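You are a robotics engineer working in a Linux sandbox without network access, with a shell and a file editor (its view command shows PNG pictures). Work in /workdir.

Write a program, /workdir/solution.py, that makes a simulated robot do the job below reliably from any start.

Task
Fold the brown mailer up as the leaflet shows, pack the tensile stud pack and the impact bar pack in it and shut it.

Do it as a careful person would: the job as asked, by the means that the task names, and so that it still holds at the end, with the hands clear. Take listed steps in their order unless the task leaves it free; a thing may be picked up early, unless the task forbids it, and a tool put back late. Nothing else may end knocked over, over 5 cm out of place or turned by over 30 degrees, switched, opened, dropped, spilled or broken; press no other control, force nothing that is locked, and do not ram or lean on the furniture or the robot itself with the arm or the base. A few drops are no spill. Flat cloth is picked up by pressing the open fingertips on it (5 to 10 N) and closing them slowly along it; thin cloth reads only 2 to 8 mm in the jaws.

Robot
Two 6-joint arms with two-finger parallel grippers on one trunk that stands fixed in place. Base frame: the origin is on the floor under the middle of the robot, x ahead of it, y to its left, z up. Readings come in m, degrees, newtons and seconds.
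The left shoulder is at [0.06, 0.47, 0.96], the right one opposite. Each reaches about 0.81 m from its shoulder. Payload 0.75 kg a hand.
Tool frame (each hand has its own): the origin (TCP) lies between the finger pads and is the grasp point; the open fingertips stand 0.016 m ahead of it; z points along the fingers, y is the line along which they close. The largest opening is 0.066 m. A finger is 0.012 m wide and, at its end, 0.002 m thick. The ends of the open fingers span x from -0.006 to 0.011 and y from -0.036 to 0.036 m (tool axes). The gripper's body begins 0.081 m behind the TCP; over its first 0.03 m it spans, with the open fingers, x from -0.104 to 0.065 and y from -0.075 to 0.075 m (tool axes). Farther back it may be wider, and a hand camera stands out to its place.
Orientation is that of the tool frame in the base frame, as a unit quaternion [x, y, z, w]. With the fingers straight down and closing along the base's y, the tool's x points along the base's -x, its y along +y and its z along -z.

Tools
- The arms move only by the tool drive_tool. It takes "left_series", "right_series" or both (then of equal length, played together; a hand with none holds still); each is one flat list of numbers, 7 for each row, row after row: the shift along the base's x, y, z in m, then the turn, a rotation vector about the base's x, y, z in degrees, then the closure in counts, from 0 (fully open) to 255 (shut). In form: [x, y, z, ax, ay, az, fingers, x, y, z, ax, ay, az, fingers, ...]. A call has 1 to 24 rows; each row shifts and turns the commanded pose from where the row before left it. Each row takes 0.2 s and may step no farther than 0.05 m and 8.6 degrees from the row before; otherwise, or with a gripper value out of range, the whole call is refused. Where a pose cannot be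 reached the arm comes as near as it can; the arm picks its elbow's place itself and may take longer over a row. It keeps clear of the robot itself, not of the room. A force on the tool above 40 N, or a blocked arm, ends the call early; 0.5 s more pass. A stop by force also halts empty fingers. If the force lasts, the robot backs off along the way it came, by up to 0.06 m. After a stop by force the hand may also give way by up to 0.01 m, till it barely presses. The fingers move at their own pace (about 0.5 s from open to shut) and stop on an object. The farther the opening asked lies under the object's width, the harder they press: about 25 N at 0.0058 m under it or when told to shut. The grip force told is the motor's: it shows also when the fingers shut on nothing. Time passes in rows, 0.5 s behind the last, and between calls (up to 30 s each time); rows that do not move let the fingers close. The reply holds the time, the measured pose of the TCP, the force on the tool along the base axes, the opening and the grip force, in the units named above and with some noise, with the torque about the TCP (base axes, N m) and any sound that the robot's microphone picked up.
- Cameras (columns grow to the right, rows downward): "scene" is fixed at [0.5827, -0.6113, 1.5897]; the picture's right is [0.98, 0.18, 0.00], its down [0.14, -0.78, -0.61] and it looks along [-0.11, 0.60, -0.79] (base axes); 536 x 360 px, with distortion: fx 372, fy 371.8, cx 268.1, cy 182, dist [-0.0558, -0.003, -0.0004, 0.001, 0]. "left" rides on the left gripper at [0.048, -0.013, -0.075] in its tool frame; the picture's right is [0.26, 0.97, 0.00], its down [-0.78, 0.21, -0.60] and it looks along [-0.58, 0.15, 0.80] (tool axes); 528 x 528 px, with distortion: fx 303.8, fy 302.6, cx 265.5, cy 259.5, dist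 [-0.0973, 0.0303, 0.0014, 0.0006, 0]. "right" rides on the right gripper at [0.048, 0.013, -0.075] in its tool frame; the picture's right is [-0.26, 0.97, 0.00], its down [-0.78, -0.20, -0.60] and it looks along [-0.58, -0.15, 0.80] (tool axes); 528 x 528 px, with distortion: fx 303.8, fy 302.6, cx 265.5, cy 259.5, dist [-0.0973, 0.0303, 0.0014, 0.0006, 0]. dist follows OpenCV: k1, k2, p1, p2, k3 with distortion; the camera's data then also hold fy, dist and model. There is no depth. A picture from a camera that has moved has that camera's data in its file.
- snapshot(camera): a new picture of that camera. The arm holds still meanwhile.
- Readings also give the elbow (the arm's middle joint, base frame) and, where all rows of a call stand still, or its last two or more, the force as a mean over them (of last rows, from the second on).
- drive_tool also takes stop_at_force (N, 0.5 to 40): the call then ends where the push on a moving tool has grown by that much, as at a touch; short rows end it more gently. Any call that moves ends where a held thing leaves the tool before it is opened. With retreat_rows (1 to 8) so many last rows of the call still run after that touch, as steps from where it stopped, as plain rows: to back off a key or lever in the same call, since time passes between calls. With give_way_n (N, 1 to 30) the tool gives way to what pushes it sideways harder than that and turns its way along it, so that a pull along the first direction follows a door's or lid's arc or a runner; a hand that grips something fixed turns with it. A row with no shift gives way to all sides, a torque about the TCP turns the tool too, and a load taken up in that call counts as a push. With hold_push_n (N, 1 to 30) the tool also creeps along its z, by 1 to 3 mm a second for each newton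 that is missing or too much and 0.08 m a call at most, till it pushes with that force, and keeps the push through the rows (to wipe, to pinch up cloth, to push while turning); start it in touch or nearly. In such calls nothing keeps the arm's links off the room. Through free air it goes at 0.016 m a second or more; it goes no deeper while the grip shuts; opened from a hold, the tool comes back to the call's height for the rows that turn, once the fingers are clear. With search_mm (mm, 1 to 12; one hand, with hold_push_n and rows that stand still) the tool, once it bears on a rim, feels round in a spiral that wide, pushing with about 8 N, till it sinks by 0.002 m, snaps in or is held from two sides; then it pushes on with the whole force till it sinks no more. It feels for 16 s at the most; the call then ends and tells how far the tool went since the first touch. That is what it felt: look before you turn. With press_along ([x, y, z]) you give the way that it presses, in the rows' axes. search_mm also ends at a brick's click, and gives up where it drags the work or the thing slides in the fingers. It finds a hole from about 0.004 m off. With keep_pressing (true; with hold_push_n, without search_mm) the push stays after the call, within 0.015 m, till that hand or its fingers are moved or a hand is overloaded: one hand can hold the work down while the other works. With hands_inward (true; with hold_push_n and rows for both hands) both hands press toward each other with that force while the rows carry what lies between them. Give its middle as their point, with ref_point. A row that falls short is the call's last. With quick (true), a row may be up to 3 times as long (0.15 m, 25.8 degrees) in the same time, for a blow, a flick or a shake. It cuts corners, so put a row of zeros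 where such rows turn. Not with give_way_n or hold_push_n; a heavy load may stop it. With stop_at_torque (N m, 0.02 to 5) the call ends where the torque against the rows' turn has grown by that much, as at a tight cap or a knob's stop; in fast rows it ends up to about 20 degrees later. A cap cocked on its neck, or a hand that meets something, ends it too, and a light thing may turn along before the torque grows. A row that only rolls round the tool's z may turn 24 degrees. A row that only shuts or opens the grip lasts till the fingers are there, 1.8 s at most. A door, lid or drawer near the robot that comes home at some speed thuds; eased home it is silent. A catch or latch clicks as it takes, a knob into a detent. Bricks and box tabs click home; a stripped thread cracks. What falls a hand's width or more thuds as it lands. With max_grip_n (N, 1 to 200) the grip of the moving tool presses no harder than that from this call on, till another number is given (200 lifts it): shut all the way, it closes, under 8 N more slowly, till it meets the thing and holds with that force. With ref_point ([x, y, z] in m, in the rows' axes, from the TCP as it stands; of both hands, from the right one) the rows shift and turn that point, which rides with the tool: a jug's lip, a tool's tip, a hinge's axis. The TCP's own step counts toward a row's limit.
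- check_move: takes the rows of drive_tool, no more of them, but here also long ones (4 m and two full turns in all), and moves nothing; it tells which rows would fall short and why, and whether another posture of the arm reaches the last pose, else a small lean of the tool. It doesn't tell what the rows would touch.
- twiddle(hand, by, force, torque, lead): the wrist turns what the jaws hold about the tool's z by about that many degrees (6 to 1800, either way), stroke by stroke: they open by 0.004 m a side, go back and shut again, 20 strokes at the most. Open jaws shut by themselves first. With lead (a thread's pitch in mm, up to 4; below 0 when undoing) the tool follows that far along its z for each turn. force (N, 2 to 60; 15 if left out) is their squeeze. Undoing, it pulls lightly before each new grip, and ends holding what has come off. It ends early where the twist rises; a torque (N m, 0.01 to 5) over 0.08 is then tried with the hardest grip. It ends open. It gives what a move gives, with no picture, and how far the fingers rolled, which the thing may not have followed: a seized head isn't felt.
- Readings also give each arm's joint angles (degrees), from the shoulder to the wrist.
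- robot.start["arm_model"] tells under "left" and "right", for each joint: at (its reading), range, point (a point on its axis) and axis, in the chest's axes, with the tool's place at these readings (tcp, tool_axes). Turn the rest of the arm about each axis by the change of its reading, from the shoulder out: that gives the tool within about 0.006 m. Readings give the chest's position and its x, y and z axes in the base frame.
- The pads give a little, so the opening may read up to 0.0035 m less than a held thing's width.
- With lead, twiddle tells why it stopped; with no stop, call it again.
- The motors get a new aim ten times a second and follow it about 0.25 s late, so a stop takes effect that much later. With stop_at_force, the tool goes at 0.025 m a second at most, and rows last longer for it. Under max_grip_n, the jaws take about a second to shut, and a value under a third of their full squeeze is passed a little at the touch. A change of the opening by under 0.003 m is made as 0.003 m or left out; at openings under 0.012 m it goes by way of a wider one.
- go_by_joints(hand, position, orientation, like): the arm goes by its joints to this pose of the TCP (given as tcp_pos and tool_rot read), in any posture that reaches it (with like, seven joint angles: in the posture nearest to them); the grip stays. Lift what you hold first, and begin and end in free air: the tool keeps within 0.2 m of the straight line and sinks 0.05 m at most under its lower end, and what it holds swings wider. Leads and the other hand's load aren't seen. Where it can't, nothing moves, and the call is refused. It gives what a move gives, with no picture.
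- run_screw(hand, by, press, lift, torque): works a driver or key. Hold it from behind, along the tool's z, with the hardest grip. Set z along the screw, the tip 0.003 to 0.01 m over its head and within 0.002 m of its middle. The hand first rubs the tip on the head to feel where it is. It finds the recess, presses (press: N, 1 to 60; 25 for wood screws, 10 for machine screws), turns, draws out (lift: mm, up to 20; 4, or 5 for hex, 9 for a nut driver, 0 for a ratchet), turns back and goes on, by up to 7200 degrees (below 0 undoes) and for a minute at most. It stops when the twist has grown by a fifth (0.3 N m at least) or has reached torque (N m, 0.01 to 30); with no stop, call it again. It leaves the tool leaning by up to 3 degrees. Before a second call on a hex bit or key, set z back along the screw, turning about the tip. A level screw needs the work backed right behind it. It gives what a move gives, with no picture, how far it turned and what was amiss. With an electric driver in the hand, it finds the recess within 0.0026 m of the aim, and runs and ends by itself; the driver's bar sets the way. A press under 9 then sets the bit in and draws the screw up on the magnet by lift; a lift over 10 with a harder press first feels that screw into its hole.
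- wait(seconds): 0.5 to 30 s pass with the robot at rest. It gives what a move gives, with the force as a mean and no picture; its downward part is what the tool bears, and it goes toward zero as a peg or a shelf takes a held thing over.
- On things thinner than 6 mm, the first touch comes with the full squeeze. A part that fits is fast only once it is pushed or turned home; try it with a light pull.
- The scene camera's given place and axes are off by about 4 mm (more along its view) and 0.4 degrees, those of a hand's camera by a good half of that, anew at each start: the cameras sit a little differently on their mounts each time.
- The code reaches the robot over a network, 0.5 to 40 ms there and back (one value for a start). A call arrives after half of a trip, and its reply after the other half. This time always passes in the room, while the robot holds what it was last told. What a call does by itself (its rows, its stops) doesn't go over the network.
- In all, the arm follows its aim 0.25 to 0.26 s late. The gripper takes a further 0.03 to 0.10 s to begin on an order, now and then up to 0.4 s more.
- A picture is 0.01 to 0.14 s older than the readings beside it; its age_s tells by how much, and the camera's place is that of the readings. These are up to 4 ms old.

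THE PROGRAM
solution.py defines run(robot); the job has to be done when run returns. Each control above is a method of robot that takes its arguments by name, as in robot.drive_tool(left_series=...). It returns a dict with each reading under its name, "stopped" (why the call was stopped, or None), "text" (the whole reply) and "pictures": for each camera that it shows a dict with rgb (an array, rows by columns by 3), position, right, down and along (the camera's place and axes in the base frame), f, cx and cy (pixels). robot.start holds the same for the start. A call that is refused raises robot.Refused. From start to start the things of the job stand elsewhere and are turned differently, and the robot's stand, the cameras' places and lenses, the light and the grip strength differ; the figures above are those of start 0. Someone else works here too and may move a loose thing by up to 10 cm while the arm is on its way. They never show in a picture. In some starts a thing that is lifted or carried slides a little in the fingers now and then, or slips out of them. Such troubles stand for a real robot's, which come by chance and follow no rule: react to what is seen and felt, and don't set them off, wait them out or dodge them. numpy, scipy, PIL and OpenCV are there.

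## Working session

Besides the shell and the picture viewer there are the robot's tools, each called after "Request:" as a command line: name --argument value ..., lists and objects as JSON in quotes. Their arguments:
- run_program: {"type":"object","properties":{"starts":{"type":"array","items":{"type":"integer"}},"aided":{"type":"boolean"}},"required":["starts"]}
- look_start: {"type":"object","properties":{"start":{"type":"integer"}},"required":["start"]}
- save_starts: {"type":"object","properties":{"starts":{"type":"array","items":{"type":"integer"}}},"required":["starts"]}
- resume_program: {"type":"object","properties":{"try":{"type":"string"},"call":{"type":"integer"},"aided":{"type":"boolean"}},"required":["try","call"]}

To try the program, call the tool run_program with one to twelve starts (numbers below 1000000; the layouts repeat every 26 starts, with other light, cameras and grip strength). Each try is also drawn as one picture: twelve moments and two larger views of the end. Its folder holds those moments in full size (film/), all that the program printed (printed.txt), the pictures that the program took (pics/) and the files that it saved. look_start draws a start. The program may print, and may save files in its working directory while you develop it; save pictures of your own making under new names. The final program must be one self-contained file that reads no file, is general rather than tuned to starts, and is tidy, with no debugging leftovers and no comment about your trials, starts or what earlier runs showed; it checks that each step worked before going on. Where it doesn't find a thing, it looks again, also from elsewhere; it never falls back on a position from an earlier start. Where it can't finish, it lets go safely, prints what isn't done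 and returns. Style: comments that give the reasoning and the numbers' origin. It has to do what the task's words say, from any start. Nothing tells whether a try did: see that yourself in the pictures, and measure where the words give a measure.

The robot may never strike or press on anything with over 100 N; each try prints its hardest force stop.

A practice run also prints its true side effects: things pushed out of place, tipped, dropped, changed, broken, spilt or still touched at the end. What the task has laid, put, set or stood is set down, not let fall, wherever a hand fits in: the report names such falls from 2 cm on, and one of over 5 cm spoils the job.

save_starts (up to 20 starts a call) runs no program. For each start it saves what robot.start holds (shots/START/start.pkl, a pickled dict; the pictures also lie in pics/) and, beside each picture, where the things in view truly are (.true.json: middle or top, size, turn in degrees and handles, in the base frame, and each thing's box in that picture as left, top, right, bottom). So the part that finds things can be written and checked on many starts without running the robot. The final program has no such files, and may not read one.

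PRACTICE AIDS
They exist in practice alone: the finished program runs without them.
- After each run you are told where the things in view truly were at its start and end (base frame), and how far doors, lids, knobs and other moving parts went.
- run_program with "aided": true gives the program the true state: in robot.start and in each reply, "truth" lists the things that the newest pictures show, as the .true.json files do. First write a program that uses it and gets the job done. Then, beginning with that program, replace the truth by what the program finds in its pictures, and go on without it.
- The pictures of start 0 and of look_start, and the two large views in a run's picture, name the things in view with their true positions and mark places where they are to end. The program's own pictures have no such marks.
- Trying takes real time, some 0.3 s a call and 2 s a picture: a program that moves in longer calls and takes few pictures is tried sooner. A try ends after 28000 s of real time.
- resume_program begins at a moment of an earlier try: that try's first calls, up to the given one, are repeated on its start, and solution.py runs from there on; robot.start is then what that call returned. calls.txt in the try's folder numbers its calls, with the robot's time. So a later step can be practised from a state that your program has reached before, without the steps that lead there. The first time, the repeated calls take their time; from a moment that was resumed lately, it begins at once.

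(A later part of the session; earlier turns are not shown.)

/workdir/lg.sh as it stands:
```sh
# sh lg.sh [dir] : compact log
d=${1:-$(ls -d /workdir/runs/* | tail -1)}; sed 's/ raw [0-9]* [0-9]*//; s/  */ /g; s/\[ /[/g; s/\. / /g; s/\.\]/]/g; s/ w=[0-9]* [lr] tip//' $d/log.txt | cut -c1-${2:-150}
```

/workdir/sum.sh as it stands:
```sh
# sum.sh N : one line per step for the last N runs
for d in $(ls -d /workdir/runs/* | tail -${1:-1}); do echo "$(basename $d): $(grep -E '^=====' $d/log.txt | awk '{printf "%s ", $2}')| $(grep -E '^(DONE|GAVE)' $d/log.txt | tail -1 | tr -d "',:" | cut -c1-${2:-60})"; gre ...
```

```bash
cd /workdir; ls old old/dev3; grep -n 'def roll_side' -A32 old/dev3/ops.py | cut -c1-330; sh lg.sh runs/093_start38 200 | grep -vE 'off aim|glance' | head -70
```

```text
old:
dev1
dev2
dev3

old/dev3:
bot.py
cal1.py
cal2.py
cal3.py
col.py
dry.py
e1.py
e10.py
e11.py
e12.py
e13.py
e14.py
e15.py
e16.py
e17.py
e18.py
e19.py
e2.py
e20.py
e21.py
e22.py
e23.py
e24.py
e25.py
e26.py
e3.py
e30.py
e31.py
e32.py
e33.py
e34.py
e35.py
e36.py
e37.py
e38.py
e39.py
e4.py
e40.py
e41.py
e42.py
e43.py
e44.py
e45.py
e46.py
e47.py
e48.py
e5.py
e50.py
e51.py
e52.py
e53.py
e54.py
e55.py
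e6.py
e7.py
e8.py
e9.py
geo.py
handview.py
id1.py
id2.py
id3.py
id4.py
id5.py
job.py
lib0.py
look.py
maps.py
maps2.py
maps3.py
off.py
ops.py
outline.py
packs.py
plan.py
plan2.py
prim.py
see.py
stage.py
util.py
231:def roll_side(b,k):
232-    s=Hand(b,'right' if k=='R' else 'left'); D=Side(k); o=s.other; out=D.out; s.names=D.names+('front','back'); E=side_edge(k); outer,top,inner=D.names; brace=not b.latched
233-    if not brace or b.ang[outer]<28:
234-        P=s.plan(pry_way(E),'pry',same=True,avoid=()); W=s.plan(D.lift(dict(zip(D.names,(0,2,16)))),'lift',avoid=())
235-        if not brace: W+=s.plan(D.roll(dict(zip(D.names,(42,3,18)))),'roll',avoid=())
236-        o.hold([(-D.sx*x,0,x/30) for x in(0,25,50,65)],volume(b,s.h,P+W),18)
237-    def pry(): s.pry(P,E); b.ang.update({top:2,inner:14}); s.look(**{inner:(-2,34)})
238-    def lift():
239-        W=s.plan(D.lift(b.ang),'lift'); s.arrive(W[:2]); s.follow(W[2:],v=50); s.say('lift'); b.ang[outer]=42; s.follow(W[-2:-6:-1],loaded=False,v=60); s.leave((30*D.sx,0,60)); s.look(**{outer:(0,60),inner:(0,40)})
240-    until(lambda:D.at(*[b.ang[n] for n in D.names],57.6)[2]>8,pry,5); until(lambda:b.ang[outer]>=28,lift,2)
241-    if brace:
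242-        if b.holder: o.leave()
243-        W=o.plan(brace_way(-D.sx),'brace',same=True); o.arrive(W[:2]); o.follow(W[2:],v=12,hold=2); s.say('braced')
244-    W=s.plan(D.roll(b.ang),'roll'); s.arrive(W[:2]); s.follow(W[2:-5],v=35,w=15); s.say('top'); s.follow(W[-5:],v=25,w=15); s.say('down')
245-    b.ang.update(dict.fromkeys(D.names,90.)); s.a.pt=TIP; s.to(out*85+EZ*11,f=O,w=32,v=20); o.leave((0,0,40)); b.clicks=0
246-    s.to(out*92+EZ*11,f=O,w=20,v=20,hold=2); s.say('half')
247-    for _ in range(3):
248-        if not s.to(out*95+EZ*11,w=5,v=20,hold=5)['stopped']: break
249-    s.say('shut'); b.grip(s.h,cnt(38),4); s.to(s.p+EZ*70,v=60,free=True); s.say('out'); b.grip(s.h,255,4)
250-    s.to(out*94.5+EZ*68,free=True); b.settle(s.h); s.to(out*94.5+EZ*61,v=15); s.to(out*94+EZ*60.5,f=-EZ*12,hold=3); s.say('press'); s.leave((0,0,30))
251-    if b.clicks:
252-        b.latched.add(k); b.ang.update({'fear'+k:90.,'bear'+k:90.,'front':88.,'back':88.}); look(b,back=(70,94),front=(70,94),lid=(-40,10))
253-    else: look(b,**{outer:(30,96),top:(0,100,4),inner:(0,110,4)})
254-def shift(b,target,n=13):
255-    B=b.B0; H={h:Hand(b,h) for h in HANDS}; k=int(max(np.linalg.norm(ap(target,(x,0,0))-ap(B,(x,0,0))) for x in(-128,128))/25)+1
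256-    Bs=[interp(B,target,u) for u in np.linspace(0,1,k+1)]; W={}; avoid=()
257-    for h,sx in(('left',-1),('right',1)):
258-        spots=[(sx*x,y,abs(x-128)/30+abs(y)/40) for x in(30,70,128,185) for y in(-30,0,30)]; at=lambda X,i:hold_way(b,spots,B=X)[i]
259-        W[h]=plan(b,h,[at(B,0),at(B,2),at(Bs[k//2],2),at(target,2),at(target,0)],'shift',avoid=avoid,same=True); avoid=swept(b.A[h],[(w.T,0) for w in W[h][:2]])
260-    G={}; P={}
261-    for h,s in H.items():
262-        s.arrive(W[h][:1]); h=='left' and glance(b,'right'); P[h]=p=W[h][1].p; s.to(p+EZ*6,free=True,v=70); b.settle(h); s.to(p,v=25); s.to(p,f=(0,0,-n),hold=1); G[h]=inv(B)@s.T((*p[:2],s.p[2]))
263-    x={h:np.zeros(3) for h in H}
MARK sideR call 403 t 768
===== sideR 0
plan pry right 0 {}
plan lift right 1 {}
plan hold left 0 {}
412 hold [0.9 0.4 3.8] err [0.9 0.4 1.7] P [0.5 0.2 -17.9] box [-2 1 -0] -85.0 0
417 landed [232.3 -1.2 -0.4] err [1.6 -1.2 2 ] P [-1.9 2 -8.3] box [-2 1 -0] -85.0 0 outerR=0.5 topR=-0.0 innerR=-0.0 front=73.4 back=65.8
418 push [222.1 -0.6 -0.6] err [1.9 -0.6 -0.2] P [-10.3 0.9 -2.9] box [-2 1 -0] -85.0 0 outerR=0.5 topR=-0.1 innerR=-0.0 front=73.4 back=65.8
419 eased [221.6 -0.7 0.2] err [-0.4 -0.1 -0 ] P [-7.8 -1.3 4 ] box [-2 1 -0] -85.0 0 outerR=0.8 topR=-0.1 innerR=-0.0 front=73.4 back=65.8
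420 pry [192.3 -1 51.6] err [-5.5 -0.3 2.2] P [-3.1 -0.5 -3.7] box [-2 1 -0] -85.0 0 outerR=2.6 topR=15.2 innerR=44.3 front=73.4 back=65.8
427 look 0.90 375 err [1.6 -0.4] -0.7 {'innerR': (18, -2)}
plan lift right 1 {}
433 lift [78.6 -0.9 96.6] err [-0.7 -0.9 2.4] P [-0.5 -0.3 -2.4] box [-2 0 -0] -85.0 0 outerR=86.7 topR=9.8 innerR=32.1 front=73.4 back=65.8
439 look 0.90 374 err [0.9 -0.9] -0.6 {'outerR': (40, 0), 'innerR': (19, 1)}
MARK brace call 440 t 832
plan brace left 0 {}
446 on [-94.3 5.8 62.5] err [0.6 1.4 1.2] P [1.7 1.1 -10.7] box [-1 1 -0] -85.0 0 front=76.7 back=65.6 fearL=98.0 bearL=92.4
449 look 0.92 434 err [1.7 -1.1] -0.6 {'fearR': (91, -2), 'wingR': (1, 2)}
 walls [76.4 64.8] (76.7, 65.6)
451 braced [-95.9 0.2 53.5] err [-0.1 1.7 1.7] P [-0.3 -0.6 -9.3] box [-2 1 -0] -85.0 0 front=85.1 back=85.3 fearL=97.6 bearL=91.2
454 look 0.89 298 err [1.7 -1.1] -0.6 {'fearR': (91, -3), 'wingR': (1, 2)}
 walls [84.5 84.1] (85.1, 85.3)
456 braced [-95.8 -0.3 51.3] err [-0.1 1.4 1.6] P [0.2 -0.1 -8.8] box [-2 1 -0] -85.0 0 front=87.8 back=87.7 fearL=97.6 bearL=91.3
459 look 0.91 381 err [1.1 -1.3] -0.7 {'lid': (-16, 2), 'fearR': (91, -4)}
 walls [86.6 85.9] (87.8, 87.7)
plan roll right 27 {'wrist': 9, 'body': 8}
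463 top [73.5 -0 65.4] err [0.8 -0 1 ] P [-2.4 1.7 -9.4] box [-2 1 -0] -85.0 0 outerR=90.4 topR=54.5 innerR=39.0 front=87.9 back=87.7?
464 down [64.2 0.8 13.2] err [-1.8 0.8 3.2] P [5.1 -4.1 1.7] box [-2 1 -0] -85.0 0 outerR=88.8 topR=98.3 innerR=53.2 front=88.0 back=87.9
STOP 466 stopped in row 4 (right hand): the held thing left the tool; [(array([-1., 0., 0]), array([2., -5., 8])), (array([-2., -2., 1]), array([-6., -6., -19]))]
466 half [88.2 -0.4 14.9] err [0 0 0] P [0 0 0] box [-4 1 -0] -85.0 0 outerR=88.9 topR=79.8 innerR=87.6 front=88.5 back=88.7
467 shut [89.1 0.6 15 ] err [-5.9 0.6 4 ] P [1.1 0.1 -2.5] box [-8 2 1] -85.0 0 outerR=89.8 topR=75.1 innerR=105.2 front=88.4 back=86.8
468 slid [87.7 1.2 14.3] err [-1.4 0.5 2.3] P [-3.2 3.2 -13.3] box [-9 2 -0] -85.0 0 outerR=89.8 topR=77.1 innerR=103.2 front=88.6 back=86.8
plan hold left 28 {'hands': 14, 'finger': 4, 'body': 5}
484 hold [-52.4 -2.5 3.6] err [-2.4 -2.5 1.6] P [17.2 12.8 -33.5] box [-15 0 2] -86.0 1 front=88.7 back=86.6 fearL=96.2 bearL=91.8
484 holding [82 -1 16.7] err [-5.8 -2.1 2.4] P [-2.3 3.7 -6.7] box [-15 0 2] -86.0 1 outerR=89.8 topR=76.0 innerR=104.3 front=88.7 back=86.6
489 out [73.2 -3.3 78.4] err [-0.8 -3.3 -6.6] P [1 0.1 0.8] box [-15 0 -0] -86.0 0 outerR=89.6 topR=78.3 innerR=100.9 front=88.5 back=83.6
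496 press [98.5 -8.2 40.1] err [4.5 -8.2 -20.4] P [0.1 0.7 -2.5] box [-15 0 -0] -86.0 0 outerR=89.6 topR=78.4 innerR=100.8 front=88.4 back=83.7
505 look 0.84 437 err [1.9 -0.3] -0.1 {'lid': (-16, 2), 'fearR': (90, -3), 'outerR': (90, 2), 'topR': (78, -58), 'innerR': (101, -38)}
MARK sideR call 505 t 923
===== sideR 1
MARK brace call 505 t 923
plan brace left 11 {'body': 9}
513 on [-95.5 2.2 53.1] err [-0.6 -0.2 0.6] P [3.4 2.2 -13.3] box [-2 0 -0] -86.0 0 front=89.4 back=83.9 fearL=96.4 bearL=92.5
516 look 0.88 276 err [2.1 -1.3] 0.1 {'back': (84, -2), 'lid': (-16, 2), 'fearR': (90, -3), 'topR': (79, -58), 'innerR': (100, -37), 'wingR': (1, 3)}
 walls [89.3 81.7] (89.4, 83.9)
518 braced [-96.9 0.8 52.2] err [-1.9 0.4 0.9] P [0.3 -0.3 -7.4] box [-2 1 1] -86.0 0 front=87.4 back=88.3 fearL=95.5 bearL=90.8
521 look 0.85 351 err [2 -0.8] -0.1 {'lid': (-16, 2), 'bearL': (91, 2), 'fearR': (90, -3), 'topR': (79, -57), 'innerR': (100, -37)}
 walls [86.4 86.3] (87.4, 88.3)
plan roll right 49 {'wrist': 8, 'plate': 11}
 ODD 526 ['heard: click, click']
526 top [65.2 0.9 74 ] err [-10.1 0.9 18 ] P [-2.6 6 -16.6] box [15 2 -0] -84.0 0 outerR=89.5 topR=87.7 innerR=91.6 front=88.9 back=88.3?
527 down [49.9 -5.1 23.5] err [-16.1 -5.1 13.5] P [0.1 3.6 -9.5] box [16 2 -0] -84.0 0 outerR=89.5 topR=93.7 innerR=85.7 front=89.3 back=90.3
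529 half [86 -2.4 14.5] err [-6 -2.4 3.5] P [3.7 -1.3 0.2] box [26 3 -0] -83.0 0 outerR=89.6 topR=93.6 innerR=85.7 front=89.7 back=91.3
530 shut [92.6 -1.3 12.6] err [-2.4 -1.3 1.6] P [-0.8 1.4 -1.5] box [26 3 1] -83.0 0 outerR=89.6 topR=93.6 innerR=85.7 front=89.7 back=91.3?
531 slid [92.7 -4.1 5.8] err [0.2 -2.8 -3.8] P [1.7 -1 -0.2] box [26 3 -0] -83.0 0 outerR=89.6 topR=93.6 innerR=85.7 front=89.7 back=91.3?
plan hold left 32 {'wrist': 11, 'hands': 17, 'finger': -2, 'body': 11}
551 look 0.90 593 err [2.2 -0.8] -0.1 {'back': (91, -2), 'lid': (-15, 3), 'fearL': (78, 18), 'bearL': (74, 17), 'fearR': (90, -3), 'outerR': (90, 0), 'topR': (94, -48), 'innerR': (86, -39)}
MARK sideR call 551 t 994
===== sideR 2
MARK brace call 551 t 994
plan brace left 40 {'body': 2}
560 on [-98.7 1.2 49.5] err [-3.8 1.1 0.2] P [1.2 -1 -10.7] box [-2 1 1] -84.0 0 front=91.3 back=91.3 fearL=79.1 bearL=75.0
563 look 0.90 387 err [2.1 -1 ] -0.2 {'back': (91, -3), 'lid': (-15, 3), 'fearL': (79, 16), 'bearL': (75, 16), 'fearR': (90, -3), 'topR': (94, -48), 'innerR': (86, -40)}
 walls [89.5 88.7] (91.3, 91.3)
565 braced [-99.7 0.8 50.4] err [-4.8 1 -0.2] P [1.7 -0.8 -8.3] box [-2 1 1] -84.0 0 front=89.5 back=90.2 fearL=78.2 bearL=74.2
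568 look 0.88 341 err [1.4 -0.7] -0.1 {'back': (90, -3), 'lid': (-15, 3), 'fearL': (78, 16), 'bearL': (74, 17), 'fearR': (90, -3), 'topR': (94, -50), 'innerR': (86, -42), 'wingR': (1, 2)}
 walls [87.8 87.3] (89.5, 90.2)
plan roll right 42 {'wrist': 9}
571 top [58.6 -0.1 75.4] err [-15 -0.1 18.5] P [5.2 -0.1 -7.8] box [11 1 1] -83.0 0 outerR=89.5 topR=94.8 innerR=84.5 front=90.2 back=90.2?
572 down [52.7 -5.3 17.1] err [-13.3 -5.3 7.1] P [3.9 0.6 -2.8] box [22 0 -0] -83.0 0 outerR=89.6 topR=94.8 innerR=84.5 front=90.4 back=91.3
```

```bash
cd /workdir; sh sum.sh 11; ls runs | tail -30
```

```text
092_start26: ready ready loosen loosen back front front earsR earsR earsL sideR sideR sideR sideR | GAVE UP sideR {front 88 back 73 outerR 52 topR 38 lid -20 in
    FAILED position shift glance need
    FAILED <lambda> raise_front press glance need
    FAILED position move_box glance need
    FAILED position move_box glance need
    FAILED position move_box glance need
    FAILED position move_box glance need
    STOPPED main job step need
092_start29: ready ready loosen loosen loosen loosen | GAVE UP loosen {back 0 front 0 lid 0}
    FAILED <lambda> loosen_front until need
    STOP 260 stopped in row 5 (right hand): the force on the tool passed its limit at 40 N (the readings are from after the stop); the commanded pose is n
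    FAILED <lambda> loosen_front until pry pry to go go drive
    STOP 290 stopped in row 5 (right hand): the force on the tool passed its limit at 40 N (the readings are from after the stop); the commanded pose is n
    FAILED <lambda> loosen_front until pry pry to go go drive
    STOP 321 stopped in row 3 (left hand): the force on the tool passed its limit at 40 N (the readings are from after the stop); the commanded pose is no
    FAILED <lambda> loosen_front until pry pry go go drive
    STOPPED main job step need
092_start31: ready ready ready loosen back front earsR earsL sideR sideR sideR sideR | GAVE UP sideR {lid -16 back 79 innerR 67 topR 45 outerR 30 f
    FAILED <lambda> fetch carry need
    FAILED <lambda> fetch carry need
    STOP 576 stopped in row 4 (left hand): the held thing left the tool; the commanded pose is now the measured one
    STOP 626 stopped in row 14 (right hand): the force on the tool passed its limit at 40 N (the readings are from after the stop); the commanded pose is 
    FAILED <lambda> roll_side follow go go drive
    STOPPED main job step need
092_start33: ready ready loosen loosen loosen loosen | GAVE UP loosen {back 0 front 0 lid 0}
    FAILED <lambda> loosen_front until need
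    FAILED <lambda> loosen_front press glance need
    FAILED <lambda> loosen_front press glance need
    STOP 247 stopped in row 3 (left hand): the force on the tool passed its limit at 40 N (the readings are from after the stop); the commanded pose is no
    FAILED <lambda> loosen_front until pry pry go go drive
    STOPPED main job step need
092_start38: ready ready loosen back front earsR earsL sideR sideR sideR sideR | GAVE UP sideR {innerR 70 back 76 topR 36 front 85 outerR 52 
    FAILED position move_box glance need
    FAILED position move_box glance need
    FAILED position move_box glance need
    STOPPED main job step need
092_start39: ready ready loosen loosen back front earsR earsL earsL earsL earsL | GAVE UP earsL {front 74 back 70 fearL -7 bearL -12 lid -17}
    STOP 185 stopped in row 3 (left hand): the force on the tool passed its limit at 40 N (the readings are from after the stop); the commanded pose is no
    FAILED <lambda> loosen_front until pry pry go go drive
    FAILED <lambda> fold_ears hold plan plan
    FAILED <lambda> fold_ears hold plan plan
    FAILED <lambda> fold_ears hold plan plan
    FAILED <lambda> fold_ears hold plan plan
    STOPPED main job step need
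092_start42: ready ready loosen loosen loosen back front earsR earsR earsR earsR earsL sideR sideR sideR sideR | GAVE UP sideR {innerR 69 topR 38 lid -28 outerR 52 back 78 f
    FAILED <lambda> loosen_front until need
    FAILED <lambda> loosen_front until need
    STOP 410 stopped in row 1 (right hand): the held thing left the tool; the commanded pose is now the measured one
    FAILED position move_box glance need
    FAILED position move_box glance need
    FAILED position move_box glance need
    STOPPED main job step need
092_start45: ready ready loosen loosen loosen loosen back front earsR earsL sideR sideR sideR sideR | GAVE UP sideR {front 86 back 81 outerR 52 topR 37 lid -21 in
    FAILED <lambda> loosen_front until need
    FAILED <lambda> loosen_front until need
    STOP 296 stopped in row 3 (left hand): the force on the tool passed its limit at 40 N (the readings are from after the stop); the commanded pose is no
    FAILED <lambda> loosen_front until pry pry go go drive
    FAILED position move_box glance need
    FAILED position move_box glance need
    FAILED position move_box glance need
    STOPPED main job step need
092_start48: ready ready loosen loosen loosen loosen | GAVE UP loosen {back 0 lid 0 front 0}
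    FAILED <lambda> loosen_front press glance need
    FAILED <lambda> loosen_front press glance need
    FAILED <lambda> loosen_front press glance need
    FAILED <lambda> loosen_front press glance need
    STOPPED main job step need
092_start50: ready ready loosen loosen loosen loosen | GAVE UP loosen {back 0 front 0 lid 0}
    FAILED position shift glance need
    FAILED position shift glance need
    FAILED position shift glance need
    FAILED position shift glance need
    STOPPED main job step need
093_start38: sideR sideR sideR sideR | GAVE UP sideR {innerR 84 back 91 topR 95 front 90 outerR 90 
    STOP 466 stopped in row 4 (right hand): the held thing left the tool; [(array([-1.,  0.,  0.]), array([ 2., -5.,  8.])), (array([-2., -2.,  1.]), arra
    FAILED <lambda> roll_side hold hold press glance need
    FAILED <lambda> roll_side hold hold press glance need
    STOPPED main job step need
083_start14
083_start19
083_start7
083_start8
084_start7
085_start7
086_start0
086_start10
086_start12
086_start14
086_start19
086_start2
086_start25
086_start7
087_start0
088_start25
089_start25
090_start25
091_start25
092_start26
092_start29
092_start31
092_start33
092_start38
092_start39
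092_start42
092_start45
092_start48
092_start50
093_start38
```

```bash
cd /workdir; for d in runs/08[3-9]* runs/09[0-2]*; do if grep -q 'click' $d/log.txt; then echo $d; sh lg.sh $d 170 | grep -E ' (braced|top|down|half|shut|out|press) |click|held thing' | sed 's/ err / e /; s/outer/o/; s/inner/i/'; fi; done | head -70
```

```text
runs/086_start25
521 braced [220.3 -38.1 178.6] e [0.9 -1.7 1.5] P [-0.7 0.3 -1.1] box [-1 -1 -0] -86.0 0 oR=41.5? topR=2.2 iR=16.0 front=90.3 back=89.0
524 top [72.3 0.2 67.7] e [-0.5 0.2 2 ] P [-2.1 1.5 -8.4] box [-1 -1 -0] -86.0 0 oR=90.4 topR=46.3 iR=36.0 front=90.4 back=89.0?
525 down [63.8 -0.3 12.1] e [-2.2 -0.3 2.1] P [2.4 -1.4 -1.6] box [-1 -1 -0] -86.0 0 oR=88.8 topR=98.2 iR=53.9 front=90.5 back=89.0
528 half [89.3 1.2 14.1] e [-2.7 1.2 3.1] P [2.1 -1.5 -1.3] box [1 1 1] -85.0 0 oR=88.9 topR=90.8 iR=72.4 front=89.9 back=85.4
529 shut [93.7 1.8 14.2] e [-1.3 1.8 3.2] P [1.2 -1.1 -1.4] box [-2 2 1] -85.0 0 oR=89.8 topR=74.6 iR=105.7 front=88.5 back=85.1
531 out [93 3.2 85.4] e [-0.2 0.9 1.2] P [1.7 -1.6 0.8] box [-1 1 -0] -85.0 0 oR=89.6 topR=78.4 iR=100.8 front=88.5 back=84.7?
 ODD 535 ['heard: click, click']
536 press [94.7 -0 60.9] e [0.7 -0 0.4] P [0.1 -0.3 -11 ] box [-1 1 -0] -85.0 0 oR=90.0 topR=80.4 iR=98.8 front=88.4 back=84.7?
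577 top [-72.3 0 63.7] e [0.4 0 -1.1] P [-1.5 -0.9 -2.5] box [0 -0 -0] -85.0 0 oL=90.5 topL=53.3 iL=41.1 front=88.5 back=87.9
578 down [-63.7 1.8 12 ] e [2.3 1.8 2 ] P [-3.5 -2.5 -5.5] box [0 -0 -0] -85.0 0 oL=88.8 topL=98.2 iL=52.3 front=88.5 back=87.9
581 half [-89.4 2.5 13.5] e [2.6 2.5 2.5] P [-3 -2.2 -4.1] box [-1 1 1] -85.0 0 oL=88.9 topL=86.5 iL=78.6 front=88.5 back=88.0
582 shut [-92.4 3 14.4] e [2.6 3 3.4] P [-3.7 -3.2 -2.7] box [3 2 1] -85.0 0 oL=89.9 topL=72.9 iL=107.2 front=88.1 back=87.8
584 out [-94.1 4.2 84.9] e [0.5 1.1 0.4] P [-0.9 -0.6 -2.8] box [2 2 -0] -85.0 0 oL=89.6 topL=77.7 iL=101.5 front=88.1 back=87.8
 ODD 588 ['heard: click, click']
589 press [-92.8 1.8 62.2] e [1.2 1.8 1.8] P [-1.4 -1.4 -11.6] box [2 2 -0] -85.0 0 oL=90.4 topL=80.9 iL=98.3 front=89.2 back=89.1
643 down [-0.8 -5.3 11 ] e [-0.8 -0.3 1.5] P [0.7 -0.5 -1.5] box [-0 -0 -0] -85.0 0grep: runs/087_start0/log.txt: No such file or directory
```

```bash
cd /workdir; for s in 29 33 39 45 38; do echo $s; grep -E ' (hold|landed|push|eased|pry) w|^STOP|front pry' runs/092_start$s/log.txt | head -20 | sed 's/  */ /g; s/\[ /[/g; s/ w=[0-9]* [lr] tip//; s/ err [^P]*P / P /; s/box.*front=/f=/; s/stopped in//' | cut -c1-100; done
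```

```text
29
front pry 2 75 [75. 40. 3.] mat y -229.0 29
189 hold [75.3 39.5 2. ] P [1.2 0.9 -13.4] raw 18 6 box [4. 0. -0.] -47.0 0
195 landed [76.6 -128.8 -5.9] P [0.1 -1. -1.2] raw 19 10 f=0.0 fearR=0.0
199 push [76. -120.5 -2. ] P [-1.2 13.1 -3.4] raw 19 32 f=-0.0 fearR=0.0
200 eased [76.1 -120.7 -1.8] P [0.1 10.1 4. ] raw 20 14 f=0.2 fearR=0.0
201 pry [75.9 -118.5 18. ] P [1.2 8.9 8.1] raw 21 35 f=13.5 fearR=0.0
211 landed [76.1 -131.4 -6.4] P [1.1 -2.6 1.6] raw 18 4 f=0.1 fearR=0.0
215 push [75.7 -120.5 -1.9] P [0.2 9.8 0.5] raw 18 26 f=0.0 fearR=0.0
216 eased [75.8 -120.5 -1.8] P [-0. 10.4 3.5] raw 18 9 f=0.2 fearR=0.0
217 pry [76.3 -118.3 18.8] P [1.5 7.9 8.3] raw 20 30 f=13.7 fearR=0.0
226 landed [77. -131.6 -7.7] P [-0.5 0.5 -2.8] raw 18 4 f=0.1 fearR=0.3
230 push [74.2 -120.4 -2.2] P [-0.8 12.6 -4.9] raw 19 19 f=-0.0 fearR=0.3
231 eased [74.2 -120.3 -2.2] P [0.1 10.1 3.3] raw 19 9 f=0.0 fearR=0.3
232 pry [74.3 -118.3 19.1] P [0.4 10.6 4.8] raw 20 32 f=13.9 fearR=0.3
front pry 2 75 [75. 40. 3.] mat y -229.0 29
255 hold [75.1 39.6 2. ] P [-1.7 0.5 -13.1] raw 19 5 box [0. 0. -0.] -47.0 0
259 landed [75.8 -128.5 -4.1] P [-0.5 0.6 -5.1] raw 18 5 f=0.1 fearR=0.2
STOP 260  row 5 (right hand): the force on the tool passed its limit at 40 N (the readings are from 
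front pry 2 75 [75. 40. 3.] mat y -229.0 29
283 hold [74.3 41.3 2. ] P [-1.7 -0.2 -15.5] raw 19 8 box [0. 0. -0.] -47.0 0
33
front pry 6 -40 [-40. 40. 3.] mat y -222.0 29
127 hold [-39.5 39.7 2.5] P [-0.2 0.3 -18.9] raw 19 7 box [0. 0. -0.] -23.0 0
133 landed [-39.1 -130.9 -1.6] P [-0.4 1.2 -4.5] raw 18 11 f=-0.0 fearR=-0.0
134 push [-38.4 -121.5 -1.6] P [-0.5 10.5 -3.8] raw 20 23 f=-0.0 fearR=0.0
135 eased [-38.4 -121.6 -1.3] P [-0.1 7.4 0.1] raw 19 11 f=0.3 fearR=0.0
136 pry [-38.3 -119.4 18.6] P [0.5 5.8 2.6] raw 21 14 f=14.0 fearR=0.0
145 landed [-38.9 -127.7 -1.4] P [0.4 -1.9 -0.3] raw 16 9 f=0.1 fearR=0.0
146 push [-39.4 -121.1 -1.7] P [-0.2 10.5 -3.2] raw 21 25 f=0.0 fearR=0.0
147 eased [-39.2 -121.3 -1.4] P [0.2 5.5 2.7] raw 22 6 f=0.2 fearR=0.0
148 pry [-39.2 -119.2 17.6] P [0.4 5.2 1.8] raw 22 15 f=13.9 fearR=0.0
157 landed [-40.8 -131.5 -1.6] P [0.1 1.7 -3.9] raw 17 17 f=0.1 fearR=0.0
158 push [-39.9 -121.9 -1.5] P [-0.2 12.1 -4. ] raw 15 32 f=0.0 fearR=0.0
159 eased [-39.9 -121.6 -1.3] P [0. 7.2 0.5] raw 17 7 f=0.2 fearR=0.0
160 pry [-39.8 -119.4 19.1] P [0. 8.5 -0. ] raw 21 16 f=14.8 fearR=0.0
front pry 6 -40 [-40. 40. 3.] mat y -221.0 29
front pry 6 -40 [-40. 40. 3.] mat y -221.0 29
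front pry 6 -40 [-40. 40. 3.] mat y -221.0 29
213 hold [-40.5 40.7 2.4] P [-1.3 0.9 -14.3] raw 18 2 box [0. 0. -0.] -23.0 0
216 landed [-39.6 -128.5 -1.5] P [0.1 -1.4 -2. ] raw 19 11 f=0.1 fearR=0.0
217 push [-39. -120.8 -1.5] P [-0.3 9.3 -2.9] raw 18 36 f=-0.0 fearR=0.0
39
front pry 10 75 [75. 40. 3.] mat y -245.0 29
175 hold [74.6 40.4 3.1] P [-1.7 0.3 -15.5] raw 20 4 box [-0. -4. -0.] -51.0 0
178 landed [75.7 -130.4 -5.6] P [0.6 -0.9 -0.5] raw 19 6 f=0.0 fearR=0.0
182 push [75.9 -120.2 -5.4] P [1.1 8.2 1.4] raw 21 27 f=-0.0 fearR=0.0
183 eased [75.9 -120.3 -5.5] P [2.4 6.1 5.3] raw 22 9 f=-0.0 fearR=0.0
184 pry [75.9 -116.8 17.9] P [2.1 7. 2.7] raw 23 16 f=19.3 fearR=0.0
STOP 185  row 3 (left hand): the force on the tool passed its limit at 40 N (the readings are from a
front pry 9 75 [75. 40. 3.] mat y -244.0 29
204 hold [74.7 39.9 3.6] P [-2.3 0.4 -16.9] raw 20 2 box [-0. -3. -0.] -51.0 0
209 landed [77.3 -130.6 -5.4] P [-0. -0. -0.3] raw 18 7 f=4.3 fearR=-0.0
213 push [76.4 -118.6 -7.1] P [0.6 8.6 1. ] raw 19 20 f=2.2 fearR=-0.0
214 eased [75.1 -117.8 -6.3] P [1. 8.6 1.6] raw 21 11 f=3.3 fearR=-0.0
215 pry [74.9 -111.7 18.2] P [1.4 8.2 1.2] raw 22 15 f=28.1 fearR=-0.0
237 hold [39.7 -47.3 4.3] P [-0.4 1.1 -17.3] raw 4 19 box [0. -3. 1.] -52.0 0
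242 landed [-115.1 233.4 -1.4] P [0.8 0.2 -6.6] raw 11 20 box [0. -3. 1.] -52.0 0 back=-0.0 lid=0.0 
243 push [-113.3 225.3 -1.1] P [3.1 -7.1 -2.1] raw 12 22 box [0. -3. 1.] -52.0 0 back=0.0 lid=0.0 be
244 eased [-114.5 224.6 -0.3] P [3. -5.7 0.9] raw 10 21 box [-1. -4. 1.] -52.0 0 back=0.3 lid=0.0 be
245 pry [-115.3 214.1 53.8] P [3.3 -5.9 -1.7] raw 10 22 box [-1. -4. 1.] -52.0 0 back=11.7 lid=10.7 
251 landed [-115.5 232.3 -1.3] P [1. 0.7 -6.8] raw 14 18 box [-1. -4. 1.] -52.0 0 back=-0.0 lid=0.2 
252 push [-113.3 225.1 -1.2] P [3.9 -4.1 -5.3] raw 9 19 box [-1. -4. -0.] -52.0 0 back=0.0 lid=0.1 b
45
front pry 1 75 [75. 40. 3.] mat y -220.0 29
119 hold [72.7 39.3 3. ] P [1. 0.5 -15.2] raw 21 9 box [-1. -2. -1.] -43.0 0
125 landed [75.6 -130.7 -1.3] P [-0.5 2. -6.9] raw 19 15 f=-0.0 fearR=0.0
126 push [76.3 -120.7 -1.4] P [0.1 8.6 0.1] raw 21 24 f=-0.0 fearR=0.0
127 eased [76.1 -121.1 -0.7] P [0.5 8.3 3.7] raw 21 10 f=0.8 fearR=0.0
128 pry [76.1 -118.4 21.1] P [0.8 8.2 7.1] raw 24 15 f=14.4 fearR=0.0
142 landed [75.1 -132.6 -1.4] P [-0.1 2.3 -6.1] raw 18 14 f=0.2 fearR=0.0
143 push [74.3 -121. -1.5] P [0.2 11.1 -2.9] raw 20 30 f=0.0 fearR=0.0
144 eased [74.3 -121.2 -1.5] P [0.5 8. 4.6] raw 21 9 f=0.1 fearR=0.0
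145 pry [74.2 -118.6 20.2] P [1. 7.7 8.7] raw 24 14 f=14.9 fearR=0.0
158 landed [75. -129.8 -1.5] P [-0.5 2.2 -7.5] raw 21 12 f=0.1 fearR=0.0
159 push [74.2 -121.3 -1.5] P [-0.2 12.5 -4.8] raw 22 30 f=0.0 fearR=0.0
160 eased [74.1 -121.3 -1.5] P [-0.2 11. 0.5] raw 23 5 f=0.1 fearR=0.0
161 pry [73.9 -119.4 17.4] P [0.6 9.8 8. ] raw 22 16 f=15.6 fearR=0.0
front pry 1 75 [75. 40. 3.] mat y -219.0 29
190 hold [77.1 40.6 3.2] P [1.2 0.1 -15.2] raw 16 4 box [-1. -2. -1.] -43.0 0
197 landed [74.6 -130.8 -1.3] P [-0.2 1.4 -5.9] raw 16 12 f=0.0 fearR=0.0
198 push [73.8 -120.4 -1.3] P [0.4 10.6 -2.9] raw 19 25 f=-0.0 fearR=0.0
199 eased [73.6 -120.6 -1.3] P [0.2 10. 1.9] raw 19 8 f=0.1 fearR=0.0
200 pry [73.5 -118. 20.5] P [0.6 9.4 6.3] raw 21 16 f=14.8 fearR=0.0
38
front pry 1 75 [75. 40. 3.] mat y -227.0 29
130 hold [76. 39.9 3.5] P [-1.5 0.9 -13.9] raw 21 7 box [-1. 1. -1.] -38.0 0
135 landed [75.9 -130.5 -1.7] P [-0.4 1.1 -5.8] raw 20 13 f=-0.0 fearR=0.0
136 push [75.9 -120.4 -0.7] P [-0.7 12.4 -6.1] raw 22 29 f=-0.0 fearR=0.0
137 eased [75.7 -120.7 -0.1] P [0.2 8.9 2.7] raw 23 11 f=0.5 fearR=0.0
138 pry [75.7 -115.7 23.1] P [0.3 9.5 3.6] raw 21 16 f=23.4 fearR=0.0
150 landed [75.3 -129.3 -1.5] P [-0.4 1.6 -7. ] raw 19 15 f=5.9 fearR=0.0
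151 push [75.1 -119.9 -1.5] P [-0. 10.5 -3.2] raw 21 28 f=5.7 fearR=0.0
152 eased [74.9 -119.7 0.9] P [0.1 9.5 0.2] raw 22 7 f=7.6 fearR=0.0
153 pry [74.6 -112.6 24.1] P [0.9 5.4 6.5] raw 23 17 f=31.0 fearR=0.0
175 hold [10.6 -45.6 2.4] P [-0. -0. -16.9] raw 4 17 box [-0. 1. -0.] -38.0 0
179 landed [-115.3 232.9 -1.2] P [1. 0.3 -7.6] raw 14 17 box [-0. 1. -0.] -38.0 0 back=0.0 lid=-0.0 
180 push [-113.3 226. -1.2] P [4.6 -7.7 -5.7] raw 17 19 box [-0. 1. -1.] -38.0 0 back=0.0 lid=-0.0 b
181 eased [-113.4 225.2 -0.2] P [0.8 -5.7 2.8] raw 8 19 box [-0. 1. -0.] -37.0 0 back=0.3 lid=-0.0 b
182 pry [-113.7 215.4 52.1] P [2.3 -6.2 1.6] raw 11 19 box [-1. 1. -0.] -37.0 0 back=11.0 lid=10.9 b
189 landed [-116.8 233.7 -1.3] P [0.6 -0.2 -5.4] raw 16 15 box [-0. 1. -0.] -37.0 0 back=-0.0 lid=0.
190 push [-116.5 233.1 -1.2] P [6.4 -10.1 -6.6] raw 19 17 box [-0. 1. -0.] -37.0 0 back=-0.0 lid=0.0
191 eased [-115.9 225.9 -0.1] P [-0.4 0.6 2.4] raw 9 17 box [-0. 1. -0.] -37.0 0 back=-0.0 lid=0.0 b
192 pry [-114.2 182.2 98.7] P [-0.2 0.3 0.5] raw 7 17 box [-0. 1. -0.] -37.0 0 back=-0.0 lid=0.0 bea
201 landed [-116.3 233. -1.4] P [1.3 0.2 -7.6] raw 14 17 box [-1. 2. -0.] -37.0 0 back=-0.0 lid=0.0 
```

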